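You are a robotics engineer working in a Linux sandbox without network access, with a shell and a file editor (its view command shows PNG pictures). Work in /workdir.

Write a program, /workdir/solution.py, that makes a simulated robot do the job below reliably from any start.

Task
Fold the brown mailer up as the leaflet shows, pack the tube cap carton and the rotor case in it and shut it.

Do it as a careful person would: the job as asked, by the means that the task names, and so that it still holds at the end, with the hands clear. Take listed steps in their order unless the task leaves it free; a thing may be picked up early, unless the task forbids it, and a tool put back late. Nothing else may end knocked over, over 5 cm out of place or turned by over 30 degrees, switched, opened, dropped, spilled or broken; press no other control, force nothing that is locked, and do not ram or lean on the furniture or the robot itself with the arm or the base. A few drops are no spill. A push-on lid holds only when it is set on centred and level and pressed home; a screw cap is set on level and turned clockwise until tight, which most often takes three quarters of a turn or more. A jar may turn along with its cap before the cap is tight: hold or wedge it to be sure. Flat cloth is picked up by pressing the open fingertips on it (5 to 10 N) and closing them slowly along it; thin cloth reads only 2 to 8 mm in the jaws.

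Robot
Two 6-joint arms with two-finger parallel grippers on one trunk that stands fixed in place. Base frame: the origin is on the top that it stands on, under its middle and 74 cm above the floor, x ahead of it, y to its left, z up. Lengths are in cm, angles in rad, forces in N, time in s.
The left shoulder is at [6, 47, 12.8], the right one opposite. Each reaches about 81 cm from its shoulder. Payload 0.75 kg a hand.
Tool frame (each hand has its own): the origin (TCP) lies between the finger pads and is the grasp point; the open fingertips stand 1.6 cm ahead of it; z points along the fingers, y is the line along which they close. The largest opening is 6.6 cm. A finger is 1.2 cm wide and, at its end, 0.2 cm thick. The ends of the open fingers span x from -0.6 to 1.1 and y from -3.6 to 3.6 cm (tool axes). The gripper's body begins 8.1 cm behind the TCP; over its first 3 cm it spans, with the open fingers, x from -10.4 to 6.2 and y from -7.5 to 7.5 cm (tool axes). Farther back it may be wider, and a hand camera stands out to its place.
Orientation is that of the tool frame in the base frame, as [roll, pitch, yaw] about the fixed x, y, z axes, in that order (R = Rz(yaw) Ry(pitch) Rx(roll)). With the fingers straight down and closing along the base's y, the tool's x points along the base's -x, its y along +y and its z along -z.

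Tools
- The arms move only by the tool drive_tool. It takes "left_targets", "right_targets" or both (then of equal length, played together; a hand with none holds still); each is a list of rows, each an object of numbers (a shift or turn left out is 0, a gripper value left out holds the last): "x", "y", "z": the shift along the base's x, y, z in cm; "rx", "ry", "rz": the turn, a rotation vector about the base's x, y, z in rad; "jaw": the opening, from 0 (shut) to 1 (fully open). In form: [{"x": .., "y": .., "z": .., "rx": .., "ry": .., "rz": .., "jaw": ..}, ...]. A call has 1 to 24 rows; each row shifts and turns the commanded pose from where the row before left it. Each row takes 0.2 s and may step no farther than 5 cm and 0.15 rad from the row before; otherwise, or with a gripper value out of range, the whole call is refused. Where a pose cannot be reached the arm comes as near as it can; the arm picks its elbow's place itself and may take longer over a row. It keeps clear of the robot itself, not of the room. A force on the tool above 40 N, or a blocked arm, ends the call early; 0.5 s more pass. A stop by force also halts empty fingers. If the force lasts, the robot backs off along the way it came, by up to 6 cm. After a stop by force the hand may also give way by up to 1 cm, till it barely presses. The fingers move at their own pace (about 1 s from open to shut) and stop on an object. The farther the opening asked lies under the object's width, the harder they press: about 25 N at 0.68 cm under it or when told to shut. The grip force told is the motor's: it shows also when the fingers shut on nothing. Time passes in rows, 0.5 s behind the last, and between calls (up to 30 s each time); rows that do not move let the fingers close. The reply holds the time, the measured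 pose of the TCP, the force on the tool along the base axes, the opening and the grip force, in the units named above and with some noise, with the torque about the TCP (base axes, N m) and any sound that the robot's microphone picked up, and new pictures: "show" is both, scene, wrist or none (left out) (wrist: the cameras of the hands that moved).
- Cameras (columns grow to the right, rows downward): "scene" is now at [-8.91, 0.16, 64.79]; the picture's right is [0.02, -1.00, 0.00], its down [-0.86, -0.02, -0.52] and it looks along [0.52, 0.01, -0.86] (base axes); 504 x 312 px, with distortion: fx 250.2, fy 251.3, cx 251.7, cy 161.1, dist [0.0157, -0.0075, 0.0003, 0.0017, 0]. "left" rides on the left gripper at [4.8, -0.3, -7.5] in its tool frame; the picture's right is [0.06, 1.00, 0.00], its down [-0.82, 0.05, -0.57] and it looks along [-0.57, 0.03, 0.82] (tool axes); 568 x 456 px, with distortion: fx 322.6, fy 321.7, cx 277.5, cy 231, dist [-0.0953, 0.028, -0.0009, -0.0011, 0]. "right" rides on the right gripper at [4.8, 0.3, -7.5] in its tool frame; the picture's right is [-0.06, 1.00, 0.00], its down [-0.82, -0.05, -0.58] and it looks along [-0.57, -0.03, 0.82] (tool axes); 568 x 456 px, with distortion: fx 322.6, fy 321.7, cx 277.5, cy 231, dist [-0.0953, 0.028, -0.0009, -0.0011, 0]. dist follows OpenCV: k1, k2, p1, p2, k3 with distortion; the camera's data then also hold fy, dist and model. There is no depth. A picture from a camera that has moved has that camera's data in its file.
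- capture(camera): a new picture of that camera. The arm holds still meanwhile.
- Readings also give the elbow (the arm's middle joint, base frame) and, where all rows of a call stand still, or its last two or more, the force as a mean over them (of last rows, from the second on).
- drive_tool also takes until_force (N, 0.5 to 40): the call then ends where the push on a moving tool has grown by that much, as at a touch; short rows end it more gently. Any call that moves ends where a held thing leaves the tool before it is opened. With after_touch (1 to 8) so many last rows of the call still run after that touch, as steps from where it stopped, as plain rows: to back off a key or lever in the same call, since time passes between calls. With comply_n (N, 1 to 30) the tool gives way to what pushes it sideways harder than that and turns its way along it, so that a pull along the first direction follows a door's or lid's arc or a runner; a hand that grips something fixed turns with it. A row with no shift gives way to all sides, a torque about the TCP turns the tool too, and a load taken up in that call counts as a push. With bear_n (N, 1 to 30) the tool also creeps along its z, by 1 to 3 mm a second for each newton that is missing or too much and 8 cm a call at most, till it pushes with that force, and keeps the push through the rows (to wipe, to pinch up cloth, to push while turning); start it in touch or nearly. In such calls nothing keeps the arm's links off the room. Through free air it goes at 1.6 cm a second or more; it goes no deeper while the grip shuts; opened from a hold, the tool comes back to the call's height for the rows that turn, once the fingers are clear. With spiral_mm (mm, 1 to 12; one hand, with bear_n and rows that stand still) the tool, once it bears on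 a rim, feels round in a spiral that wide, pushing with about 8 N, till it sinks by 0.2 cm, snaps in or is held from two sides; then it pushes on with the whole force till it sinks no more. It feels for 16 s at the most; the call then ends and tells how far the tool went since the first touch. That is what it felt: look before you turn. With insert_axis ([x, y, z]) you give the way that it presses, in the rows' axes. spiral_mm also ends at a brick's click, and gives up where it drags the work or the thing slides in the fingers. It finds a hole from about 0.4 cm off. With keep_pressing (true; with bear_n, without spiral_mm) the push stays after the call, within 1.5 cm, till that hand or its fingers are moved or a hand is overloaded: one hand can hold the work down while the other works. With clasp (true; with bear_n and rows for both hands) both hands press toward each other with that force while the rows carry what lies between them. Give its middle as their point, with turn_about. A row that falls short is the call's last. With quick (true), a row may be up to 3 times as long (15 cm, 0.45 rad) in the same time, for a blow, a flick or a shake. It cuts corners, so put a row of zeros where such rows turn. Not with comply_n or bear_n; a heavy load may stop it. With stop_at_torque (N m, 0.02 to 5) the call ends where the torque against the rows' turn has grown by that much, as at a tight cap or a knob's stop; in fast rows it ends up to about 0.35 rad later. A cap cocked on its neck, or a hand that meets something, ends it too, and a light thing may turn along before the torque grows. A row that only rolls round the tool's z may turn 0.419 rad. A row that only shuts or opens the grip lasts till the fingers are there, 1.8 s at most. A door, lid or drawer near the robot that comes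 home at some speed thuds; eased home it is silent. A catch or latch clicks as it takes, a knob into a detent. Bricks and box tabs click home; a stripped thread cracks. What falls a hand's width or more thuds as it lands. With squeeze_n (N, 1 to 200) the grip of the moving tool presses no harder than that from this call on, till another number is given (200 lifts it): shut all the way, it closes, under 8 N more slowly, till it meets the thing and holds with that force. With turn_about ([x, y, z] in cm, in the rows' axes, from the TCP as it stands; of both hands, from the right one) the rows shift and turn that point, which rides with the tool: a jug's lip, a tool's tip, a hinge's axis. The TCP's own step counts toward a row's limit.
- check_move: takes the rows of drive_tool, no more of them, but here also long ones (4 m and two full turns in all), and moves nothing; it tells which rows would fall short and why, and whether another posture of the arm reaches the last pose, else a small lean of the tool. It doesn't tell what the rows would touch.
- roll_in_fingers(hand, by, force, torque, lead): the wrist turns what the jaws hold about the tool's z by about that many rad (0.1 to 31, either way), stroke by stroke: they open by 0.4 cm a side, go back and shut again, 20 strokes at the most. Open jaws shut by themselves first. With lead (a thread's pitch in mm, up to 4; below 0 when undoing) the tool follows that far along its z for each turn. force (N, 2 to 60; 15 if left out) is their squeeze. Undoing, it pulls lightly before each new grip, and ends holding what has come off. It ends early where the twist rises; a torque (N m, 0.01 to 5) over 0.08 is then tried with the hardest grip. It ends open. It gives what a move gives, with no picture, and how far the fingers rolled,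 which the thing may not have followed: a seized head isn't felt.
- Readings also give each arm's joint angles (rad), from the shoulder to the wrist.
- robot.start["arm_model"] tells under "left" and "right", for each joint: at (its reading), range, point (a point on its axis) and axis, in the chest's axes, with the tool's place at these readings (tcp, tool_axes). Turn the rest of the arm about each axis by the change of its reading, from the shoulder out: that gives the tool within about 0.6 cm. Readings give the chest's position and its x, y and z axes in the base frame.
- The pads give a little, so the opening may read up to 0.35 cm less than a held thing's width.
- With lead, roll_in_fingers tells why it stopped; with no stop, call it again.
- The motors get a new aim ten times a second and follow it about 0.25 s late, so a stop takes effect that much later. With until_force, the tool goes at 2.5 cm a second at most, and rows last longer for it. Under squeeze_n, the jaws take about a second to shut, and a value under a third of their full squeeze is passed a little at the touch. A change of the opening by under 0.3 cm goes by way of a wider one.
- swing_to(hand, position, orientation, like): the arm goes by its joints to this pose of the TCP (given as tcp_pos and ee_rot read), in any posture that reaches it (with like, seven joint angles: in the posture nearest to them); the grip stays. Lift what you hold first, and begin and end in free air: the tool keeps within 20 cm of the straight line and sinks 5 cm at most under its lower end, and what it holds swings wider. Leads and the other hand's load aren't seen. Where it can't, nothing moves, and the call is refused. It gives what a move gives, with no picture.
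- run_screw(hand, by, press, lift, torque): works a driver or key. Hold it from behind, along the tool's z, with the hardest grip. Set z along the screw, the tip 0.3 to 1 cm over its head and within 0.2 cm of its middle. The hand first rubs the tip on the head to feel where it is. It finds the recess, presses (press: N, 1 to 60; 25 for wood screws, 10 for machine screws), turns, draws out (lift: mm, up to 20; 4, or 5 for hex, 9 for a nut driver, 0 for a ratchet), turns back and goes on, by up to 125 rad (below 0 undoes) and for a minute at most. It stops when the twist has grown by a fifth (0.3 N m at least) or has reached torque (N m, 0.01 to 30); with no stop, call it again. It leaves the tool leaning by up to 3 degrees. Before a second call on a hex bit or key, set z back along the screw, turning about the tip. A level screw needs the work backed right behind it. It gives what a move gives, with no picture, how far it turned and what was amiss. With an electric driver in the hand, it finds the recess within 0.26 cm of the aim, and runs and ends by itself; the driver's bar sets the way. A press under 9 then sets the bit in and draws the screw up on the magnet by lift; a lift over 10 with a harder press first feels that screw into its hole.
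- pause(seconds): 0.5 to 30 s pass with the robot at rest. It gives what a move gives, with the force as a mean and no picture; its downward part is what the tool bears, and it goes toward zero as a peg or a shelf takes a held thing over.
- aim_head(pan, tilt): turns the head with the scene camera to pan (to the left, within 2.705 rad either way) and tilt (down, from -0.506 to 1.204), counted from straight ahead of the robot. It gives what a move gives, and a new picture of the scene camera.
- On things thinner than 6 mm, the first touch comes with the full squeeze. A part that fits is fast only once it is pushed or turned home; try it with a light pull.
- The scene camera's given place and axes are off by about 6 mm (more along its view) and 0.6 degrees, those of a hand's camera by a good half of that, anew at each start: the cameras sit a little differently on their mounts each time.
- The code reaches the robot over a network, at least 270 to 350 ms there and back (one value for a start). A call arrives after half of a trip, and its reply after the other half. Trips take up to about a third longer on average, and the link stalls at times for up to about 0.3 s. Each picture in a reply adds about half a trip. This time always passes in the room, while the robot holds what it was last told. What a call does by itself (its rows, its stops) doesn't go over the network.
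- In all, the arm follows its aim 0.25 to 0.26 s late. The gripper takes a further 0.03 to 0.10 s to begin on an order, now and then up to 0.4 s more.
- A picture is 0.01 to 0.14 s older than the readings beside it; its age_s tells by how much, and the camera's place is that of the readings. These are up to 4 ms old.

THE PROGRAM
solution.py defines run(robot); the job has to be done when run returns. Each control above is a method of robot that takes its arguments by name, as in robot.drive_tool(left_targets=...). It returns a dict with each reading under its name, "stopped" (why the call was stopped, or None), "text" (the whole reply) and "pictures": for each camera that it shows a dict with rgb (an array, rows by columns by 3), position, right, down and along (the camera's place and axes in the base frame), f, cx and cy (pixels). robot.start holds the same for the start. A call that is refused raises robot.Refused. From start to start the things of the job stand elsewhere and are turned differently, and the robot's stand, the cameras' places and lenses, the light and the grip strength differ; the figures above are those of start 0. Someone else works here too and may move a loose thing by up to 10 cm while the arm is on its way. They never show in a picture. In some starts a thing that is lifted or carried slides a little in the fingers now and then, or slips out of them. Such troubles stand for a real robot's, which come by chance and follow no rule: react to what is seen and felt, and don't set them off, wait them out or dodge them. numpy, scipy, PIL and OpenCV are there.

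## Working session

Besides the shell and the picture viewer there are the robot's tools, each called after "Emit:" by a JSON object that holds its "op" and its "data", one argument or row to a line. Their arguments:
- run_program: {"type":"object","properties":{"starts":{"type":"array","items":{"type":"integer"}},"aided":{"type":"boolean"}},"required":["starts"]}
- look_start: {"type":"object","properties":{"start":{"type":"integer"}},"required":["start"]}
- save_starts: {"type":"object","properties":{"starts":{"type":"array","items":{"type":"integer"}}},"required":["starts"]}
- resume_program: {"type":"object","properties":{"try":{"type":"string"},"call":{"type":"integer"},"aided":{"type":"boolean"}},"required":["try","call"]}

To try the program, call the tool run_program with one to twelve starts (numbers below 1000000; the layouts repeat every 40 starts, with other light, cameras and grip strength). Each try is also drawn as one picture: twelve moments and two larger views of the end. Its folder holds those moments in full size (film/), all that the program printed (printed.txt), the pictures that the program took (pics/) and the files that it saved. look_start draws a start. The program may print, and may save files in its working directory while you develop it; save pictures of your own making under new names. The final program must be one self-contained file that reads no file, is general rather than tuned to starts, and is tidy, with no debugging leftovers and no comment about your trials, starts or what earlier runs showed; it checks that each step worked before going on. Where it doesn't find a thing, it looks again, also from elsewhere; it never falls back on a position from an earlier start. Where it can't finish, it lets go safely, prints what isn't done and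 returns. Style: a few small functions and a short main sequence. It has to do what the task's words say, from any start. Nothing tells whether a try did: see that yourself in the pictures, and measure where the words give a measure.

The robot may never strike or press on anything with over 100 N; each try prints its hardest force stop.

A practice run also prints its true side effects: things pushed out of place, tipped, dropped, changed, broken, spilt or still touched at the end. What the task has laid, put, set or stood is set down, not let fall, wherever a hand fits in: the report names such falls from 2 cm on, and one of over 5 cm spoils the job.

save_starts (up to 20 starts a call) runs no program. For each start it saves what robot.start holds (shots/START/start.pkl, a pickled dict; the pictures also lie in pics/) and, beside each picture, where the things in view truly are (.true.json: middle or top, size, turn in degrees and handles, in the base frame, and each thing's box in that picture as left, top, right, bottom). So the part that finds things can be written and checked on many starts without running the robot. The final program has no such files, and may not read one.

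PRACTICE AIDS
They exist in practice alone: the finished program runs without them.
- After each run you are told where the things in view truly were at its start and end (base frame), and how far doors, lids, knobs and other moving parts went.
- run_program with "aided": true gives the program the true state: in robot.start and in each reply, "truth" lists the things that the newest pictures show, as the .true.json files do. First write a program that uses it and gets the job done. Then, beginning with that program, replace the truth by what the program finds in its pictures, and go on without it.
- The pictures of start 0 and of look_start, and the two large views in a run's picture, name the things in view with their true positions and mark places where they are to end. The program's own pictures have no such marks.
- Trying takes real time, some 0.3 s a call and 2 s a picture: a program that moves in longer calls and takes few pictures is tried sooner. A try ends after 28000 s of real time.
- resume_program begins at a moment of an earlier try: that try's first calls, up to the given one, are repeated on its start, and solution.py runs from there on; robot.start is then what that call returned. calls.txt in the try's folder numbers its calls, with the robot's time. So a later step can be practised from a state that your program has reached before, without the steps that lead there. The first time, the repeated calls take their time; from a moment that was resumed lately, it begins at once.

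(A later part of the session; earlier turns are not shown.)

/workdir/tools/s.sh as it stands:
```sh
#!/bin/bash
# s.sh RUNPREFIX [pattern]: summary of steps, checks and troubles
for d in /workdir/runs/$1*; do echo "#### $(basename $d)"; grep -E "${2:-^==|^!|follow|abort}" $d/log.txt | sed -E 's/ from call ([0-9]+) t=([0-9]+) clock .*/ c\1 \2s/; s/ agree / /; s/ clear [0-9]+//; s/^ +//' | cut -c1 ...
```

```bash
cd /workdir; ls runs | tail -12; tools/s.sh 068 | cut -c1-220 | head -300
```

```text
066_start36
066_start37
066_start8
067_start8
068_start14
068_start19
068_start23
068_start3
068_start33
068_start36
068_start37
068_start8
#### 068_start14
#9 follow 0.95 at 23.9,1.6,33 0.95 err 0.75,-0.52,-0.3
== 0 crease_inner_wall left c12 46s
#13 follow 0.85 at 24.1,-0.9,4 0.92 err 0.76,-0.59,0.0
#16 follow 0.88 at 23.3,0.2,1 0.92 err 0.75,-0.49,0.1
#18 follow 0.92 at 23.2,0.3,1 0.92 err 0.70,-0.53,-0.2 Linn=19
== 1 crease_inner_wall right c43 132s
#21 follow 0.92 at 23.2,-0.0,1 0.92 err 0.69,-0.50,-0.0 Rinn=18
== 2 crease_front_wall right c52 162s
#24 follow 0.89 at 24.2,-0.3,-0 0.93 err 0.67,-0.42,-0.1
! crease_front_wall (right) did not take.
#28 follow 0.88 at 23.2,0.2,0 0.92 err 0.75,-0.42,0.0
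#30 follow 0.88 at 24.3,-0.2,-1 0.93 err 0.73,-0.40,-0.6
! crease_front_wall (right) did not take.
#34 follow 0.87 at 23.4,0.1,-0 0.92 err 0.70,-0.52,-0.2
#36 follow 0.92 at 23.6,-0.0,-2 0.92 err 0.71,-0.42,-0.5 front=20
== 3 fold_front_wall right c103 312s
#40 follow 0.88 at 23.1,0.1,1 0.92 err 0.67,-0.44,-0.4
#42 follow 0.90 at 23.2,-0.5,1 0.92 err 0.67,-0.49,0.2 front=71
== 4 crease_wing left c125 374s
#46 follow 0.94 at 33.1,-0.1,-0 0.97 err 0.65,-0.54,-0.1
#49 follow 0.90 at 32.9,0.2,-0 0.97 err 0.64,-0.52,-0.4
#52 follow 0.91 at 33.0,0.1,0 0.97 err 0.67,-0.50,0.2
#55 follow 0.91 at 32.8,0.1,0 0.97 err 0.65,-0.48,-0.6
#58 follow 0.92 at 32.8,0.1,0 0.97 err 0.65,-0.44,-0.7
#61 follow 0.91 at 32.9,0.3,0 0.97 err 0.71,-0.55,0.3
! crease_wing (left): the mailer does not come to its place.
#62 abort at 32.9,0.3,0 err 0.71,-0.55,0.3
== end 04:00:34
#### 068_start19
#9 follow 0.91 at 13.5,2.4,3 0.90 err 0.31,0.15,0.8
== 0 crease_inner_wall left c12 47s
#13 follow 0.91 at 22.4,0.4,2 0.92 err 0.25,0.27,0.4
#15 follow 0.92 at 22.3,0.5,2 0.92 err 0.22,0.27,1.1 Linn=18
== 1 crease_inner_wall right c36 123s
#18 follow 0.92 at 22.4,0.2,2 0.93 err 0.27,0.34,1.1 Rinn=18
== 2 crease_front_wall right c45 159s
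#21 follow 0.92 at 22.4,0.2,1 0.93 err 0.26,0.31,1.1 front=18
== 3 fold_front_wall right c54 188s
#24 follow 0.91 at 22.3,-0.2,1 0.92 err 0.22,0.36,1.0 front=70
== 4 crease_wing left c64 222s
#28 follow 0.96 at 32.6,0.2,1 0.97 err 0.29,0.47,0.6
#30 follow 0.97 at 32.6,0.1,0 0.97 err 0.19,0.44,0.3 Lwin=16(-3)
== 5 fold_back_wall left c85 291s
#34 follow 0.96 at 26.2,-0.1,-1 0.97 err 0.30,0.33,0.5 Lwin=8
== 6 fold_ears left c105 351s
#38 follow 0.97 at 26.3,0.0,-1 0.97 err 0.23,0.34,1.1 Lfe=78(+3) Lbe=78(+2)
== 7 fold_ears right c125 423s
#42 follow 0.95 at 26.5,0.0,-0 0.96 err 0.24,0.33,0.8 Rfe=79(+4) Rbe=79(+2)
== 8 raise_side left c145 496s
#58 follow 0.96 at 26.7,0.6,-0 0.96 err 0.30,0.38,0.6 Lout=36 Linn=15(-4)
== 9 roll_side left c174 572s
#78 follow 0.95 at 26.5,0.8,1 0.96 err 0.20,0.41,0.6 Rfe=77(+6) Rbe=77(+4)
== 10 raise_side right c200 635s
#94 follow 0.96 at 26.6,0.7,1 0.95 err 0.25,0.35,0.3 Rout=37 Rinn=15(-2)
== 11 roll_side right c228 705s
#107 follow 0.94 at 26.6,0.7,2 0.95 err 0.19,0.34,0.8 Rtop=80(+10) Rinn=100(-10)
== 12 fold_flap left c249 756s
#110 follow 0.92 at 26.5,0.3,1 0.95 err 0.30,0.36,0.5 Rtop=80(+10) Rinn=99(-9)
== 13 fold_wing left c263 794s
#114 follow 0.96 at 26.7,0.2,3 0.95 err 0.20,0.32,0.5 Lwin=92(-3) Rtop=80(+10) Rinn=99(-9)
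== 14 fold_wing right c280 840s
#118 follow 0.96 at 26.7,0.5,2 0.96 err 0.17,0.32,0.6 Rwin=91 Rtop=80(+10) Rinn=99(-9)
== 15 pack carton c297 887s
#122 follow 0.91 at 26.7,0.7,2 0.91 err 0.24,0.30,0.5 Rtop=80(+10) Rinn=99(-9)
== 16 pack case c309 919s
! pack (case): row 1 (row 1: the arm would meet the robot's body; short by 0.4 cm and 0.017 rad).
#124 follow 0.92 at 26.7,0.7,2 0.91 err 0.24,0.31,0.5 Rtop=80(+10) Rinn=99(-9)
#129 follow 0.89 at 27.3,0.6,-1 0.91 err 0.23,0.35,1.1 Rtop=80(+10) Rinn=99(-9)
== 17 shut_lid right c336 989s
#133 follow 0.90 at 25.9,0.0,-0 0.90 err 0.25,0.31,0.5 Rtop=80(+10) Rinn=99(-9)
#144 follow 0.95 at 25.9,0.0,-0 0.96 lid=97(-7) flap=82(+7) Ltop=95(-5) Linn=84(+6) Rtop=80(+10) Rinn=99(-9)
! The mailer is folded, packed and shut.
== end 04:15:20
#### 068_start23
#9 follow 0.97 at 14.4,-7.3,-176 0.97 err -0.35,-0.25,-0.3
== 0 crease_inner_wall left c12 45s
! crease_inner_wall (left): the carton is not where it was.
#15 follow 0.97 at 14.4,-7.4,-176 0.97 err -0.38,-0.26,-0.2
#22 follow 0.97 at 14.4,-7.3,-176 0.97 err -0.39,-0.24,-0.3
#25 follow 0.90 at 15.4,1.5,-112 0.95 err -0.08,-0.39,-0.6
#28 follow 0.75 at 15.4,2.2,-68 0.94 err -0.14,-0.38,-0.8
#31 follow 0.89 at 14.7,1.5,-5 0.93 err -0.10,-0.40,-0.2
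#34 follow 0.92 at 22.4,0.3,-1 0.94 err -0.18,-0.43,-0.5
#36 follow 0.94 at 22.5,0.5,-2 0.94 err -0.19,-0.40,-0.6 Linn=19
== 1 crease_inner_wall right c84 278s
#42 follow 0.94 at 22.5,-0.0,-2 0.94 err -0.19,-0.43,-0.9 Rinn=18
== 2 crease_front_wall right c104 350s
#48 follow 0.92 at 23.1,-0.5,-3 0.94 err -0.21,-0.47,-1.0
! crease_front_wall (right) did not take.
#54 follow 0.93 at 23.4,-0.8,-4 0.94 err -0.19,-0.47,-0.9
! crease_front_wall (right) did not take.
#55 abort at 23.4,-0.8,-4 err -0.19,-0.47,-0.9
== end 03:58:59
#### 068_start3
#9 follow 0.91 at 12.8,-1.1,12 0.91 err -0.66,-0.09,-0.7
== 0 crease_inner_wall left c12 47s
#13 follow 0.89 at 23.0,0.0,4 0.93 err -0.75,-0.26,-0.2
#15 follow 0.93 at 23.0,0.3,4 0.93 err -0.75,-0.22,-0.3 Linn=18
== 1 crease_inner_wall right c30 107s
#19 follow 0.93 at 23.0,0.0,4 0.93 err -0.73,-0.27,-0.4 Rinn=18
== 2 crease_front_wall right c46 162s
#23 follow 0.92 at 23.1,0.0,3 0.93 err -0.75,-0.26,-0.3 front=21
== 3 fold_front_wall right c59 204s
#27 follow 0.92 at 22.8,-0.4,3 0.93 err -0.75,-0.19,-0.1 front=69
== 4 crease_wing left c70 246s
#32 follow 0.92 at 33.4,0.1,2 0.97 err -0.77,-0.27,-0.9
#35 follow 0.91 at 33.1,0.1,1 0.97 err -0.73,-0.25,-0.3
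#38 follow 0.91 at 32.8,0.2,1 0.97 err -0.75,-0.24,-0.6
#41 follow 0.90 at 33.3,0.3,-0 0.97 err -0.77,-0.33,-0.3
#44 follow 0.91 at 33.0,0.2,1 0.97 err -0.81,-0.25,-0.5
#47 follow 0.91 at 33.0,0.3,1 0.97 err -0.75,-0.32,-0.1
! crease_wing (left): the mailer does not come to its place.
#48 follow 0.97 at 33.0,0.3,1 0.97 err -0.75,-0.32,-0.1
#52 follow 0.91 at 33.0,0.1,1 0.97 err -0.74,-0.27,-0.5
#55 follow 0.91 at 32.9,0.2,1 0.97 err -0.81,-0.31,-0.6
#58 follow 0.90 at 33.5,0.2,-1 0.97 err -0.72,-0.24,-0.5
#61 follow 0.91 at 32.9,0.4,1 0.97 err -0.79,-0.23,-0.1
#64 follow 0.91 at 33.2,0.3,1 0.97 err -0.75,-0.23,-0.5
#67 follow 0.91 at 32.9,0.4,2 0.97 err -0.78,-0.31,-0.3
! crease_wing (left): the mailer does not come to its place.
#68 follow 0.97 at 32.9,0.4,2 0.97 err -0.78,-0.34,-0.3
#72 follow 0.91 at 33.3,0.3,0 0.97 err -0.75,-0.33,-1.0
#75 follow 0.92 at 32.9,0.3,2 0.97 err -0.82,-0.26,-0.4
#78 follow 0.91 at 33.3,0.7,2 0.97 err -0.81,-0.24,-0.4
#81 follow 0.91 at 33.3,0.3,1 0.97 err -0.79,-0.32,-0.1
#84 follow 0.91 at 33.0,0.3,2 0.97 err -0.80,-0.34,-0.2
#87 follow 0.91 at 33.1,0.4,1 0.97 err -0.80,-0.28,-0.2
! crease_wing (left): the mailer does not come to its place.
#88 abort at 33.1,0.4,1 err -0.80,-0.28,-0.2
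== end 04:03:57
#### 068_start33
#9 follow 0.94 at 17.3,8.0,-16 0.94 err -0.49,0.05,0.0
== 0 crease_inner_wall left c12 48s
#16 follow 0.94 at 17.3,8.0,-16 0.95 err -0.50,0.05,0.0
#19 follow 0.88 at 23.5,0.8,-3 0.94 err -0.49,0.07,-0.4
#21 follow 0.94 at 23.6,1.0,-4 0.94 err -0.55,0.01,0.5 Linn=19
== 1 crease_inner_wall right c45 160s
#27 follow 0.94 at 23.4,0.9,-3 0.94 err -0.55,0.06,-0.4 Rinn=18
== 2 crease_front_wall right c65 239s
#33 follow 0.92 at 24.1,0.8,-4 0.95 err -0.56,0.03,0.2 front=20
== 3 fold_front_wall right c86 316s
#40 follow 0.89 at 23.3,-0.0,-1 0.94 err -0.51,0.09,-0.2
#42 follow 0.92 at 23.5,-0.3,-2 0.94 err -0.52,0.04,-0.5 front=70
== 4 crease_wing left c111 404s
#49 follow 0.94 at 33.2,-0.1,-0 0.97 err -0.54,0.08,-0.2
#52 follow 0.94 at 32.6,-0.2,-1 0.97 err -0.62,0.04,0.2
#54 follow 0.97 at 32.6,-0.3,-2 0.97 err -0.53,0.03,-0.5 Lwin=16(-5)
! crease_wing (left) did not take.
#60 follow 0.97 at 32.6,-0.3,-2 0.97 err -0.58,0.12,-0.1 Lwin=28(-2)
== 5 fold_back_wall left c170 599s
#67 follow 0.90 at 25.6,-0.2,-2 0.95 err -0.54,0.07,-0.0 Lwin=12
== 6 fold_ears left c194 679s
#71 follow 0.95 at 25.6,-0.2,-2 0.95 err -0.57,-0.01,-0.4 Lfe=77(+3) Lbe=77(+6)
== 7 fold_ears right c214 751s
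#75 follow 0.91 at 25.9,-0.3,-1 0.96 err -0.48,0.04,-0.4 Lbe=77(+6) Rfe=79(+4) Rbe=77(+5) Rwin=-5(-2)
== 8 raise_side left c234 824s
#91 follow 0.95 at 25.8,-0.2,-1 0.95 err -0.53,0.07,-0.3 Lbe=77(+6) Lout=37 Ltop=52(+5) Linn=16(-5) Rbe=77(+5)
== 9 roll_side left c263 890s
#111 follow 0.94 at 25.8,0.3,-1 0.95 err -0.53,0.15,-0.5 Rfe=66(+16) Rbe=66(+17)
== 10 raise_side right c288 954s
#127 follow 0.93 at 26.1,-0.1,-1 0.95 err -0.53,0.08,-0.3 Rbe=77(+5) Rout=36 Rinn=14(-3)
== 11 roll_side right c317 1021s
! roll_side (right): stopped in row 4 (right hand): the force on the tool passed its limit at 40 N (the readings are from after the stop); the command
#134 follow 0.84 at 26.0,1.3,-0 0.95 err -0.54,0.09,-0.1 Rfe=81 Rbe=81 Rout=50 Rtop=58
#151 follow 0.93 at 26.0,1.1,-0 0.94 err -0.60,0.10,-0.5
== 12 fold_flap left c356 1113s
! fold_flap (left): the mailer is not where it was.
#154 abort at 26.1,1.1,-1 err -0.47,0.40,0.2
== end 04:15:09
#### 068_start36
#9 follow 0.94 at 16.2,-9.4,15 0.94 err -0.12,-0.03,0.3
== 0 crease_inner_wall left c12 46s
#13 follow 0.90 at 22.8,-0.1,3 0.92 err -0.24,-0.12,-0.4
#15 follow 0.92 at 22.8,0.1,3 0.92 err -0.19,-0.13,-0.0 Linn=19
== 1 crease_inner_wall right c37 122s
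#18 follow 0.93 at 22.9,-0.1,3 0.93 err -0.21,-0.23,0.1 Rinn=18
== 2 crease_front_wall right c52 172s
#21 follow 0.92 at 22.9,-0.2,2 0.93 err -0.25,-0.12,0.1 front=19(-2)
== 3 fold_front_wall right c64 211s
#24 follow 0.91 at 23.0,-0.8,2 0.92 err -0.20,-0.16,-0.3 front=70
== 4 crease_wing left c74 244s
#28 follow 0.96 at 32.5,-0.3,1 0.97 err -0.20,-0.22,0.4
#30 follow 0.97 at 32.6,-0.2,1 0.97 err -0.24,-0.20,0.4 Lwin=16
== 5 fold_back_wall left c93 300s
#34 follow 0.60 at 28.4,-0.1,34 0.96 err -0.15,-0.19,-0.2 lid=-6 Lwin=25(-28) Ltop=12(-12)
! fold_back_wall (left) did not take.
#37 follow 0.86 at 27.5,-0.3,6 0.95 err -0.26,-0.14,-0.1 Lwin=25(-27) Ltop=11(-11)
#40 follow 0.87 at 26.8,0.3,2 0.95 err -0.17,-0.07,0.3 Lwin=25(-27) Ltop=11(-11)
! fold_back_wall (left): the mailer is not where it was.
! The left hand could not draw back: row 1 (row 1: the arm would meet the robot's body; short by 0.6 cm and 0.0 rad).
#42 abort at 26.8,0.3,2 err 1.83,1.03,-11.7 Lwin=25(-27) Ltop=8(-8)
== end 03:58:32
#### 068_start37
#9 follow 0.93 at 23.1,2.2,5 0.93 err 0.39,-0.18,0.3
== 0 crease_inner_wall left c12 46s
#13 follow 0.87 at 23.8,-0.4,-2 0.93 err 0.42,-0.12,0.3
#16 follow 0.89 at 23.1,0.2,0 0.93 err 0.42,-0.14,0.1
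#18 follow 0.93 at 23.1,0.5,0 0.93 err 0.37,-0.14,0.2 Linn=18
== 1 crease_inner_wall right c43 132s
#21 follow 0.93 at 23.1,0.3,0 0.93 err 0.37,-0.02,0.4 Rinn=18
== 2 crease_front_wall right c52 162s
#24 follow 0.92 at 23.4,0.1,-0 0.94 err 0.38,-0.08,-0.3 front=20
== 3 fold_front_wall right c61 190s
#27 follow 0.91 at 23.6,-0.4,0 0.93 err 0.37,-0.07,0.1 front=70
== 4 crease_wing left c71 222s
#31 follow 0.93 at 33.5,0.1,1 0.97 err 0.34,-0.07,0.2
#34 follow 0.91 at 32.9,0.3,0 0.97 err 0.33,-0.11,0.1
#37 follow 0.91 at 32.9,0.3,0 0.97 err 0.38,-0.10,-0.5
#40 follow 0.91 at 32.9,0.3,0 0.97 err 0.39,-0.13,0.1
#43 follow 0.90 at 33.1,0.3,0 0.97 err 0.37,-0.09,0.2
#46 follow 0.91 at 32.8,0.2,1 0.97 err 0.32,-0.14,-0.0
! crease_wing (left): the mailer does not come to its place.
#47 follow 0.97 at 32.8,0.1,1 0.97 err 0.31,-0.16,-0.0
#51 follow 0.90 at 33.0,0.5,0 0.97 err 0.41,-0.10,0.0
#54 follow 0.91 at 32.9,0.4,2 0.97 err 0.39,-0.07,0.1
#57 follow 0.90 at 33.3,0.3,-1 0.97 err 0.32,-0.10,0.2
#60 follow 0.92 at 32.7,0.2,0 0.97 err 0.33,-0.09,0.4
#62 follow 0.97 at 32.7,0.2,0 0.97 err 0.43,-0.11,0.2 Lwin=16
== 5 fold_back_wall left c176 481s
#66 follow 0.90 at 25.4,-0.4,-5 0.95 err 0.42,-0.15,-0.1 Lwin=6
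== 6 fold_ears left c196 540s
#70 follow 0.95 at 25.6,-0.1,-6 0.95 err 0.39,-0.08,0.4 Lfe=78(+4) Lbe=78(+4) Lwin=11
== 7 fold_ears right c216 612s
#74 follow 0.95 at 25.8,0.0,-5 0.95 err 0.43,-0.09,0.3 Lfe=78(+4) Rfe=78(+3) Rbe=78(+3)
== 8 raise_side left c236 683s
#90 follow 0.93 at 25.8,-0.2,-5 0.94 err 0.46,-0.07,-0.0 Lfe=78(+4) Lout=32 Ltop=41(+7) Linn=20(-6)
== 9 roll_side left c265 751s
#110 follow 0.95 at 25.8,0.3,-5 0.96 err 0.36,0.06,-0.3 Ltop=83(+7) Linn=96(-6) Rfe=71(+10) Rbe=71(+10)
== 10 raise_side right c290 810s
#126 follow 0.95 at 25.9,0.1,-5 0.95 err 0.42,-0.03,0.2 Ltop=83(+7) Linn=96(-6) Rout=37 Rinn=15(-6)
== 11 roll_side right c318 877s
! roll_side (right): stopped in row 4 (right hand): the force on the tool passed its limit at 40 N (the readings are from after the stop); the command
#133 follow 0.77 at 25.9,4.0,-1 0.93 err 0.40,-0.04,0.2 Ltop=83(+7) Linn=96(-6) Rout=51
#146 follow 0.91 at 26.0,3.7,-1 0.93 err 0.38,-0.07,0.4 Ltop=83(+7) Linn=96(-6) Rtop=81(+9)
== 12 fold_flap left c353 956s
#148 follow 0.95 at 25.7,0.5,1 0.95 err 0.30,-0.10,0.5 Ltop=83(+7) Linn=96(-6) Rtop=81(+9) Rinn=98(-8)
#151 follow 0.95 at 25.6,0.2,1 0.95 err 0.45,-0.08,0.2 Lwin=6(+2) Ltop=82(+8) Linn=97(-7) Rtop=82(+8) Rinn=98(-8)
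== 13 fold_wing left c374 1008s
#155 follow 0.93 at 25.3,-0.5,5 0.95 err 0.42,-0.07,-0.2 Lwin=92(-3) Ltop=82(+8) Linn=97(-7) Rtop=82(+8) Rinn=98(-8)
== 14 fold_wing right c391 1053s
#159 follow 0.95 at 25.2,-0.3,4 0.95 err 0.33,-0.06,0.5 Ltop=82(+8) Linn=97(-7) Rwin=92 Rtop=82(+8) Rinn=98(-8)
== 15 pack carton c408 1100s
#163 follow 0.88 at 25.4,0.1,5 0.88 err 0.39,-0.11,-0.0 Ltop=82(+8) Linn=97(-7) Rtop=82(+8) Rinn=98(-8)
== 16 pack case c420 1132s
#167 follow 0.85 at 25.7,-0.3,3 0.87 err 0.35,-0.06,0.1 Ltop=82(+8) Linn=97(-7) Rtop=82(+8) Rinn=98(-8)
== 17 shut_lid right c432 1164s
#178 follow 0.94 at 25.6,-0.3,3 0.96 lid=91(+7) Ltop=82(+8) Linn=97(-7) Rtop=82(+8) Rinn=98(-8)
! The mailer is folded, packed and shut.
== end 04:18:26
#### 068_start8
#9 follow 0.93 at 15.7,2.3,35 0.93 err 0.30,-0.22,-0.8
== 0 crease_inner_wall left c12 46s
#13 follow 0.93 at 15.7,2.3,35 0.93 err 0.31,-0.21,-0.9
#16 follow 0.88 at 23.3,-0.4,5 0.93 err 0.26,-0.32,-0.3
#18 follow 0.93 at 23.3,-0.3,4 0.93 err 0.26,-0.24,-0.6 Linn=19
== 1 crease_inner_wall right c40 135s
#21 follow 0.93 at 23.3,-0.6,4 0.93 err 0.20,-0.26,-0.5 Rinn=18
== 2 crease_front_wall right c49 170s
#24 follow 0.92 at 23.8,-0.6,4 0.94 err 0.26,-0.25,-0.1 front=20
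== 3 fold_front_wall right c58 199s
#28 follow 0.89 at 23.2,0.2,1 0.93 err 0.24,-0.24,-0.3
#30 follow 0.91 at 23.5,-0.2,1 0.93 err 0.27,-0.29,-0.2 front=70
== 4 crease_wing left c77 254s
#34 follow 0.92 at 33.5,0.1,0 0.97 err 0.25,-0.38,-0.7
#37 follow 0.90 at 33.2,0.1,-0 0.97 err 0.17,-0.39,-0.1
#40 follow 0.90 at 33.3,0.2,-0 0.97 err 0.25,-0.39,-0.1
#43 follow 0.90 at 33.2,0.1,-0 0.97 err 0.25,-0.34,-0.2
#46 follow 0.92 at 32.9,0.2,1 0.97 err 0.20,-0.37,-0.5
#49 follow 0.90 at 33.4,0.2,-0 0.97 err 0.22,-0.31,-1.0
! crease_wing (left): the mailer does not come to its place.
#50 follow 0.98 at 33.4,0.2,-0 0.97 err 0.23,-0.31,-1.1
#54 follow 0.91 at 33.1,0.2,0 0.97 err 0.19,-0.41,-0.9
#57 follow 0.91 at 33.2,0.1,-0 0.97 err 0.20,-0.35,-1.0
#60 follow 0.91 at 33.1,0.2,0 0.97 err 0.21,-0.37,-0.7
#63 follow 0.90 at 33.2,-0.2,-1 0.97 err 0.19,-0.33,-0.7
#66 follow 0.91 at 33.2,0.1,0 0.97 err 0.17,-0.43,-0.8
#69 follow 0.91 at 33.1,0.1,1 0.97 err 0.26,-0.39,-0.4
! crease_wing (left): the mailer does not come to its place.
#70 follow 0.97 at 33.1,0.1,1 0.97 err 0.26,-0.39,-0.4
#74 follow 0.91 at 33.1,0.1,0 0.97 err 0.20,-0.35,-0.7
#77 follow 0.91 at 33.1,0.3,1 0.97 err 0.19,-0.35,-0.7
#80 follow 0.91 at 33.4,0.5,1 0.97 err 0.16,-0.34,-1.1
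#83 follow 0.91 at 33.0,0.2,1 0.97 err 0.22,-0.34,-0.1
#86 follow 0.91 at 33.1,0.2,0 0.97 err 0.17,-0.33,-0.6
#89 follow 0.91 at 32.9,0.1,1 0.97 err 0.19,-0.32,-1.0
! crease_wing (left): the mailer does not come to its place.
#90 abort at 32.9,0.1,1 err 0.19,-0.32,-1.0
== end 04:03:51
```

```bash
cd /workdir; cat src/4_moves.py src/5_skills.py
```

```text
# ---------------------------------------------------------------- moving

OPEN = 6.6
FULL_SQUEEZE = 200
ROWS_PER_CALL = 24


class Goal(NamedTuple):
    """A pose of the fingertips, with the opening and the push to have there; None keeps what is."""
    point: np.ndarray = None
    axes: np.ndarray = None
    jaw: float = None
    force: np.ndarray = 0 * Z
    stride: float = 2.


class Arm:
    """What one arm was last told, in its true joint angles."""

    def __init__(self, hand, reply):
        self.hand, self.offsets, self.tip, self.jaw = hand, np.zeros(6), TIP, OPEN
        self.halt(reply)

    def measured(self, reply):
        return read_joints(reply, self.hand) + self.offsets

    def halt(self, reply):
        """Take note of a stop, which leaves the commanded pose only roughly known."""
        self.q, self.way, self.force, self.unsure = self.measured(reply), np.zeros(6), 0 * Z, True
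        self.command = forward(self.hand, self.q - self.offsets + lead(self.hand, self.q, self.way))

    def row(self, q, force, jaw):
        """The row that brings the soft joints to q, with this push at the fingertips."""
        self.way = np.clip(self.way + (q - self.q) / 0.002, -1, 1)
        self.q, self.force, self.jaw = q, force, jaw
        push = force @ jacobian(self.hand, q, self.tip)[:3] / STIFFNESS
        place, rotation = forward(self.hand, q - self.offsets + lead(self.hand, q, self.way) + push)
        shift, twist = place - self.command[0], rotvec(rotation @ self.command[1].T)
        share = 1 / max(1, norm(shift) / 4.95, norm(twist) / 0.149)
        self.command = self.command[0] + share * shift, spin(share * twist) @ self.command[1]
        values = np.r_[share * shift, share * twist, np.clip(jaw / OPEN, 0, 1)]
        return dict(zip(('x', 'y', 'z', 'rx', 'ry', 'rz', 'jaw'), values.tolist()))


class Job:
    """The robot, what is known about the mailer and the items, and moves in the mailer's frame."""

    def __init__(self, robot):
        self.robot, self.reply, self.box = robot, robot.start, Mailer()
        self.sight = Sight(self.box)
        self.arms = {hand: Arm(hand, self.reply) for hand in SIDE}
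        self.packed, self.clicks = {}, 0

    def call(self, control, **arguments):
        try:
            self.reply = getattr(self.robot, control)(**arguments)
        except self.robot.Refused as refusal:
            raise Trouble(f'{control} was refused: {refusal}') from None
        self.clicks += 'click' in self.reply['text']

    def width(self, hand):
        return self.reply[f'{hand}_grip_width']

    def pose(self, hand, measured=False):
        """The fingertips' place and axes as last told, or as measured."""
        arm = self.arms[hand]
        place, rotation = forward(hand, arm.measured(self.reply) if measured else arm.q)
        return self.box.from_base(place + rotation @ arm.tip), self.box.axes.T @ rotation

    def lag(self, hand):
        return self.pose(hand, measured=True)[0] - self.pose(hand)[0]

    def fixed(self, point, axes, jaw=OPEN):
        """The goal for a pose that is given in the base frame."""
        return Goal(self.box.from_base(point), self.box.axes.T @ axes, jaw)

    def joints(self, hand, point, axes, wrist):
        rotation = self.box.axes @ axes
        q = inverse(hand, self.box.to_base(point) - rotation @ self.arms[hand].tip, rotation, wrist)
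        if q is None:
            raise Trouble(f'the {hand} hand cannot reach')
        return q

    def plan(self, hand, goals):
        """The joint angles, push and opening for each row of straight moves through these goals."""
        arm, plan = self.arms[hand], []
        last = Goal(*self.pose(hand), arm.jaw, arm.force @ self.box.axes)
        for goal in goals:
            goal = Goal(*(old if new is None else new for old, new in zip(last, goal)))
            shift, twist, push = goal.point - last.point, rotvec(goal.axes @ last.axes.T), goal.force - last.force
            count = 1 + int(max(norm(shift) / goal.stride, norm(twist) / 0.11, norm(push) / 5))
            for k in np.arange(1, count + 1) / count:
                q = self.joints(hand, last.point + k * shift, spin(k * twist) @ last.axes, np.sign(arm.q[4]))
                plan.append((q, self.box.axes @ (last.force + k * push), last.jaw + k * (goal.jaw - last.jaw)))
            last = goal
        if abs(np.diff([arm.q] + [q for q, _, _ in plan], axis=0)).max() > 0.8:
            raise Trouble(f'the {hand} wrist cannot follow')
        return plan

    def route(self, hand, goal, tip=TIP, wrist=1):
        """A plan that goes by the joints through free air, after a swing where the arm needs one."""
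        arm = self.arms[hand]
        arm.tip = tip
        q = self.joints(hand, goal.point, goal.axes, wrist)
        if arm.unsure or wrist * arm.q[4] < 0:
            self.swing(hand, self.joints(hand, np.maximum(goal.point, [-np.inf, -np.inf, 10]), goal.axes, wrist))
        poses = [forward(hand, between) for between in np.linspace(arm.q, q, 21)]
        count = 1 + int(20 * max(max(norm(b[0] - a[0]) / 4, norm(rotvec(b[1] @ a[1].T)) / 0.13)
                                 for a, b in zip(poses, poses[1:])))
        return [(between, 0 * Z, goal.jaw) for between in np.linspace(arm.q, q, count + 1)[1:]]

    def swing(self, hand, q):
        arm = self.arms[hand]
        place, rotation = forward(hand, q - arm.offsets)
        self.call('swing_to', hand=hand, position=place.tolist(), like=np.insert(q, 2, 0).tolist(),
                  orientation=Rotation.from_matrix(rotation).as_euler('xyz').tolist())
        if self.reply['stopped']:
            self.halt()
            raise Trouble(self.reply['stopped'])
        arm.way, arm.q, arm.command, arm.unsure = np.sign(q - arm.q), q, (place, rotation), False

    def halt(self):
        for arm in self.arms.values():
            arm.halt(self.reply)

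    def play(self, plans, wait=1, show='none', stops=3, **options):
        """Run these hands' plans together. Go on after a harmless stop; raise Trouble after any other."""
        count = max(map(len, plans.values())) + wait
        plans = {hand: plan + plan[-1:] * (count - len(plan)) for hand, plan in plans.items()}
        for first in range(0, count, ROWS_PER_CALL):
            end = first + ROWS_PER_CALL
            rows = {f'{hand}_targets': [self.arms[hand].row(*state) for state in plan[first:end]]
                    for hand, plan in plans.items()}
            self.call('drive_tool', **rows, **options, show=show if end >= count else 'none')
            stopped, cut = self.reply['stopped'], re.search(r'row (\d+).*', self.reply['text'])
            if stopped or cut:
                reached = first + (int(cut[1]) - 1 if cut else 0)
                rest = {hand: plans[hand][reached:] if hand in plans else [(arm.q, arm.force, arm.jaw)]
                        for hand, arm in self.arms.items()}
                self.halt()
                if not stops or (stopped and 'left the tool' not in stopped):
                    raise Trouble(stopped or cut[0])
                return self.play(rest, 1, show, stops - 1, **options)

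    def move(self, hand, *goals, **options):
        self.play({hand: self.plan(hand, goals)}, **options)

    def to_post(self, hand, x, y, z, forward_lean, outward_lean, roll):
        """The route to a pose for looking, which is given for the left hand and mirrored for the right."""
        s = SIDE[hand]
        axes = lean(forward_lean, s * outward_lean, s * U) @ turn(Z, s * roll)
        return self.route(hand, self.fixed([x, s * y, z], axes))

    def look_from(self, *pose):
        self.play({hand: self.to_post(hand, *pose) for hand in SIDE}, 2, 'both')
        return self.sight.views(self.reply)

    def survey(self, folds=()):
        """Take the hands out of the way, and measure where the mailer is and how far these folds stand."""
        self.sight.follow(self.look_from(*LOOKOUT), folds)

    def approach(self, hand, goal, tip=TIP, wrist=1, folds=()):
        """Travel to a goal near the mailer and measure the mailer once more from there."""
        self.play({hand: self.route(hand, goal, tip, wrist)}, 2, 'wrist')
        self.sight.glance(self.sight.views(self.reply), folds)

    def grip(self, hand, least=0.1, most=0.7, force=0 * Z, squeeze=FULL_SQUEEZE):
        """Shut the jaws, and make sure by their width that they hold the right thing."""
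        self.move(hand, Goal(jaw=0, force=force), wait=1, squeeze_n=squeeze)
        if not least < self.width(hand) < most:
            raise Trouble(f'the {hand} hand missed its grip')


# ---------------------------------------------------------------- handling the card

CARD_FRICTION = 0.7
ARM_STIFFNESS = 3.5  # N per cm, sideways


def hold(job, hand, spot, axes, jaw, force=12):
    """Press the mailer down with the fingertips."""
    spot = np.array(spot, float)
    job.approach(hand, Goal(spot + 7 * Z, axes, jaw), TIP - 0.6 * np.sign(axes[2, 0]) * U)
    job.move(hand, Goal(spot + 1.2 * Z), Goal(spot, force=-4 * Z, stride=0.4), Goal(force=-force * Z))
    if abs(job.lag(hand)[2]) > 0.55:
        raise Trouble(f'the {hand} hand did not come down on the card')


def release(job, hand, jaw=None, distance=5, then=5 * Z):
    """Let go where the hand has got to, and draw it back along its fingers."""
    point, axes = job.pose(hand, measured=True)
    back = point - distance * axes[:, 2]
    job.move(hand, Goal(point, axes), Goal(jaw=jaw), Goal(back), Goal(back + then, stride=3), wait=0,
             squeeze_n=FULL_SQUEEZE)


def drag(job, hands, x, heading=0):
    """Slide the mailer to the robot's centre line with the hands that hold it."""
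    box, there = job.box, Mailer()
    there.set(x=x, heading=heading)
    points, axes = zip(*map(job.pose, hands))
    forces = np.array([job.arms[hand].force for hand in hands])

    def slide(target, pulls):
        start, plans = np.array([box['x'], box['y'], box['heading']]), {hand: [] for hand in hands}
        for place in np.linspace(start, target, 3 + int(norm((target - start) * [1, 1, 0.25])))[1:]:
            box.set(**dict(zip(('x', 'y', 'heading'), place)))
            for hand, *pose, force in zip(hands, points, axes, forces + pulls):
                arm = job.arms[hand]
                plans[hand].append((job.joints(hand, *pose, np.sign(arm.q[4])), force, arm.jaw))
        job.play(plans)
        return np.array([box.axes @ job.lag(hand) for hand in hands]) * [1, 1, 0]

    target, ways = np.array([x, 0, heading]), there.to_base(points) - box.to_base(points)
    pulls = CARD_FRICTION * (-forces[:, 2:]).clip(0) * ways / norm(ways, axis=1, keepdims=True).clip(1)
    lags = slide(target, pulls)
    if abs(lags).max() > 0.6:
        lags = slide(target, pulls - ARM_STIFFNESS * lags)
    slide(target + lags.mean(0), 0)


def crease(job, hand, edge, outward, length, flip, fold):
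    """Start a fold: one fingertip holds the card down while the other one lifts its edge."""
    jaw, press = min(OPEN, length + 0.9), -14 * Z
    spot = edge - (jaw - 0.66) * outward + 0.3 * Z

    def tilted(angle):
        return turn(np.cross(outward, Z), angle) @ tool(-Z, -flip * outward)

    # Touching down with each fingertip in turn tells the tilt at which the outer one is as low as it can be.
    job.approach(hand, Goal(spot + 5 * Z, tilted(-5.5), jaw), TIP + flip * jaw / 2 * V)
    job.move(hand, Goal(spot + Z), Goal(spot, force=-5 * Z, stride=0.4), wait=2)
    point, axes = job.pose(hand, measured=True)
    job.move(hand, Goal(axes=tilted(1), force=-8 * Z), wait=2)
    step = point[2] - flip * jaw * axes[2, 1] - job.pose(hand, measured=True)[0][2]
    level = np.degrees(step / jaw) - 0.1
    # The width of the grip tells how far from the crease the inner fingertip stands.
    for last_try in (False, False, True):
        job.move(hand, Goal(spot, tilted(level), force=press), wait=0)
        job.grip(hand, length - 0.9, jaw + 0.2, press, squeeze=9.5)
        miss = job.width(hand) - length + 0.02
        if abs(miss) < 0.13 or last_try:
            break
        job.move(hand, Goal(jaw=jaw, force=-8 * Z), Goal(spot + 0.5 * Z), Goal(spot + 0.5 * Z + miss * outward))
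        spot = spot + miss * outward
    job.arms[hand].tip = TIP + flip * job.width(hand) / 2 * V
    spot = job.pose(hand)[0] + job.lag(hand) * [1, 1, 0]
    job.move(hand, *[Goal(spot, tilted(level + angle), force=press) for angle in np.r_[0.6, 1.5, 3:fold + 1:4]])
    job.move(hand, Goal(jaw=min(OPEN, job.width(hand) + 0.5), force=press), Goal(spot + 0.3 * Z),
             Goal(spot + 2 * Z - 1.5 * tilted(fold)[:, 2]), Goal(spot + 8 * Z, tilted(20)),
             wait=0, squeeze_n=FULL_SQUEEZE)


def scoop(job, hand, panel, hinge, length, angle, flip, slant=0, wrist=1):
    """Get one finger under a barely raised panel, with the hand at `angle`, and pinch it up to that angle."""
    axes = hinge.hand(angle, flip, slant)

    def entry(back):
        under_edge = hinge.at(job.box[panel], length, -HALF_CARD) - 0.45 * hinge.normal(angle)
        depth = min(2.3, (under_edge[2] - 0.15 - 0.2 * cos(angle)) / sin(angle) - 0.6 * abs(sin(slant)))
        jaw = depth * tan(angle - job.box[panel]) + 1.5
        point = under_edge - depth * hinge.along(angle) + jaw / 2 * hinge.normal(angle)
        return Goal(point - back * axes[:, 2], axes, jaw), depth / cos(angle - job.box[panel])

    def squeezed(fold):
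        gap = depth * sin(angle - fold)
        point = hinge.at(fold, length - depth) - gap / 2 * hinge.normal(angle)
        return Goal(point, jaw=gap + 0.3, force=-2 * Z * (fold > job.box[panel]), stride=1)

    job.approach(hand, entry(4)[0], wrist=wrist, folds=[panel])
    inside, depth = entry(0)
    job.move(hand, entry(3)[0], inside._replace(stride=1))
    job.move(hand, *map(squeezed, np.linspace(job.box[panel], angle, 6)), wait=0)
    job.box.state[panel] = angle
    job.grip(hand, force=-2 * Z)


def pinch(job, hand, panel, spot, fingers, flip, jaw=3.2, distance=7, wrist=1):
    """Take a raised panel between the jaws; `spot` and `fingers` are given on the flat blank."""
    def at(back):
        axes = job.box.place(panel)[0] @ tool(fingers, flip * Z)
        return Goal(job.box.on(panel, *spot) - back * axes[:, 2], axes, jaw)

    job.approach(hand, at(distance), wrist=wrist, folds=lineage(panel))
    job.move(hand, at(distance - 1), at(0), wait=0)
    job.grip(hand)


def carry(job, hand, panel, stages, forces=0 * Z):
    """Move the hand that grips a panel so that its innermost folds pass through these stages."""
    box, stages = job.box, np.reshape(stages, (len(stages), -1))
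    folds = lineage(panel)[-stages.shape[1]:]
    (point, axes), (rotation, shift) = job.pose(hand), box.place(panel)
    point, axes = (point - shift) @ rotation, rotation.T @ axes
    last, goals = np.r_[[box[fold] for fold in folds], job.arms[hand].force @ box.axes], []
    for stage in np.hstack([stages, np.broadcast_to(forces, (len(stages), 3))]):
        for between in np.linspace(last, stage, 2 + int(abs(stage - last)[:-3].max() / 6.2))[1:]:
            box.state.update(zip(folds, between))
            rotation, shift = box.place(panel)
            goals.append(Goal(rotation @ point + shift, rotation @ axes, force=between[-3:]))
        last = stage
    job.move(hand, *goals)
    if job.width(hand) < 0.1:
        raise Trouble(f'the {panel} slipped out of the {hand} hand')


def hold_side(job, hand):
    """Hold the mailer by this hand's side: on the flat wall, or on top of the finished one."""
    s = SIDE[hand]
    if job.box.latched(hand):
        hold(job, hand, [0, 7.9 * s, 6.2], lean(0, 35 * s, s * U), 6)
    else:
        hold(job, hand, [0, 11.5 * s, 0.3], lean(0, 30 * s, s * U), OPEN)


def pinch_front(job, hand):
    s = SIDE[hand]
    pinch(job, hand, 'front', (9, 2.8 * s), [-cos(35), -s * sin(35), 0], -s, jaw=3)


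def hold_front(job, hand):
    pinch_front(job, hand)
    carry(job, hand, 'front', [91], -8 * Z)
```

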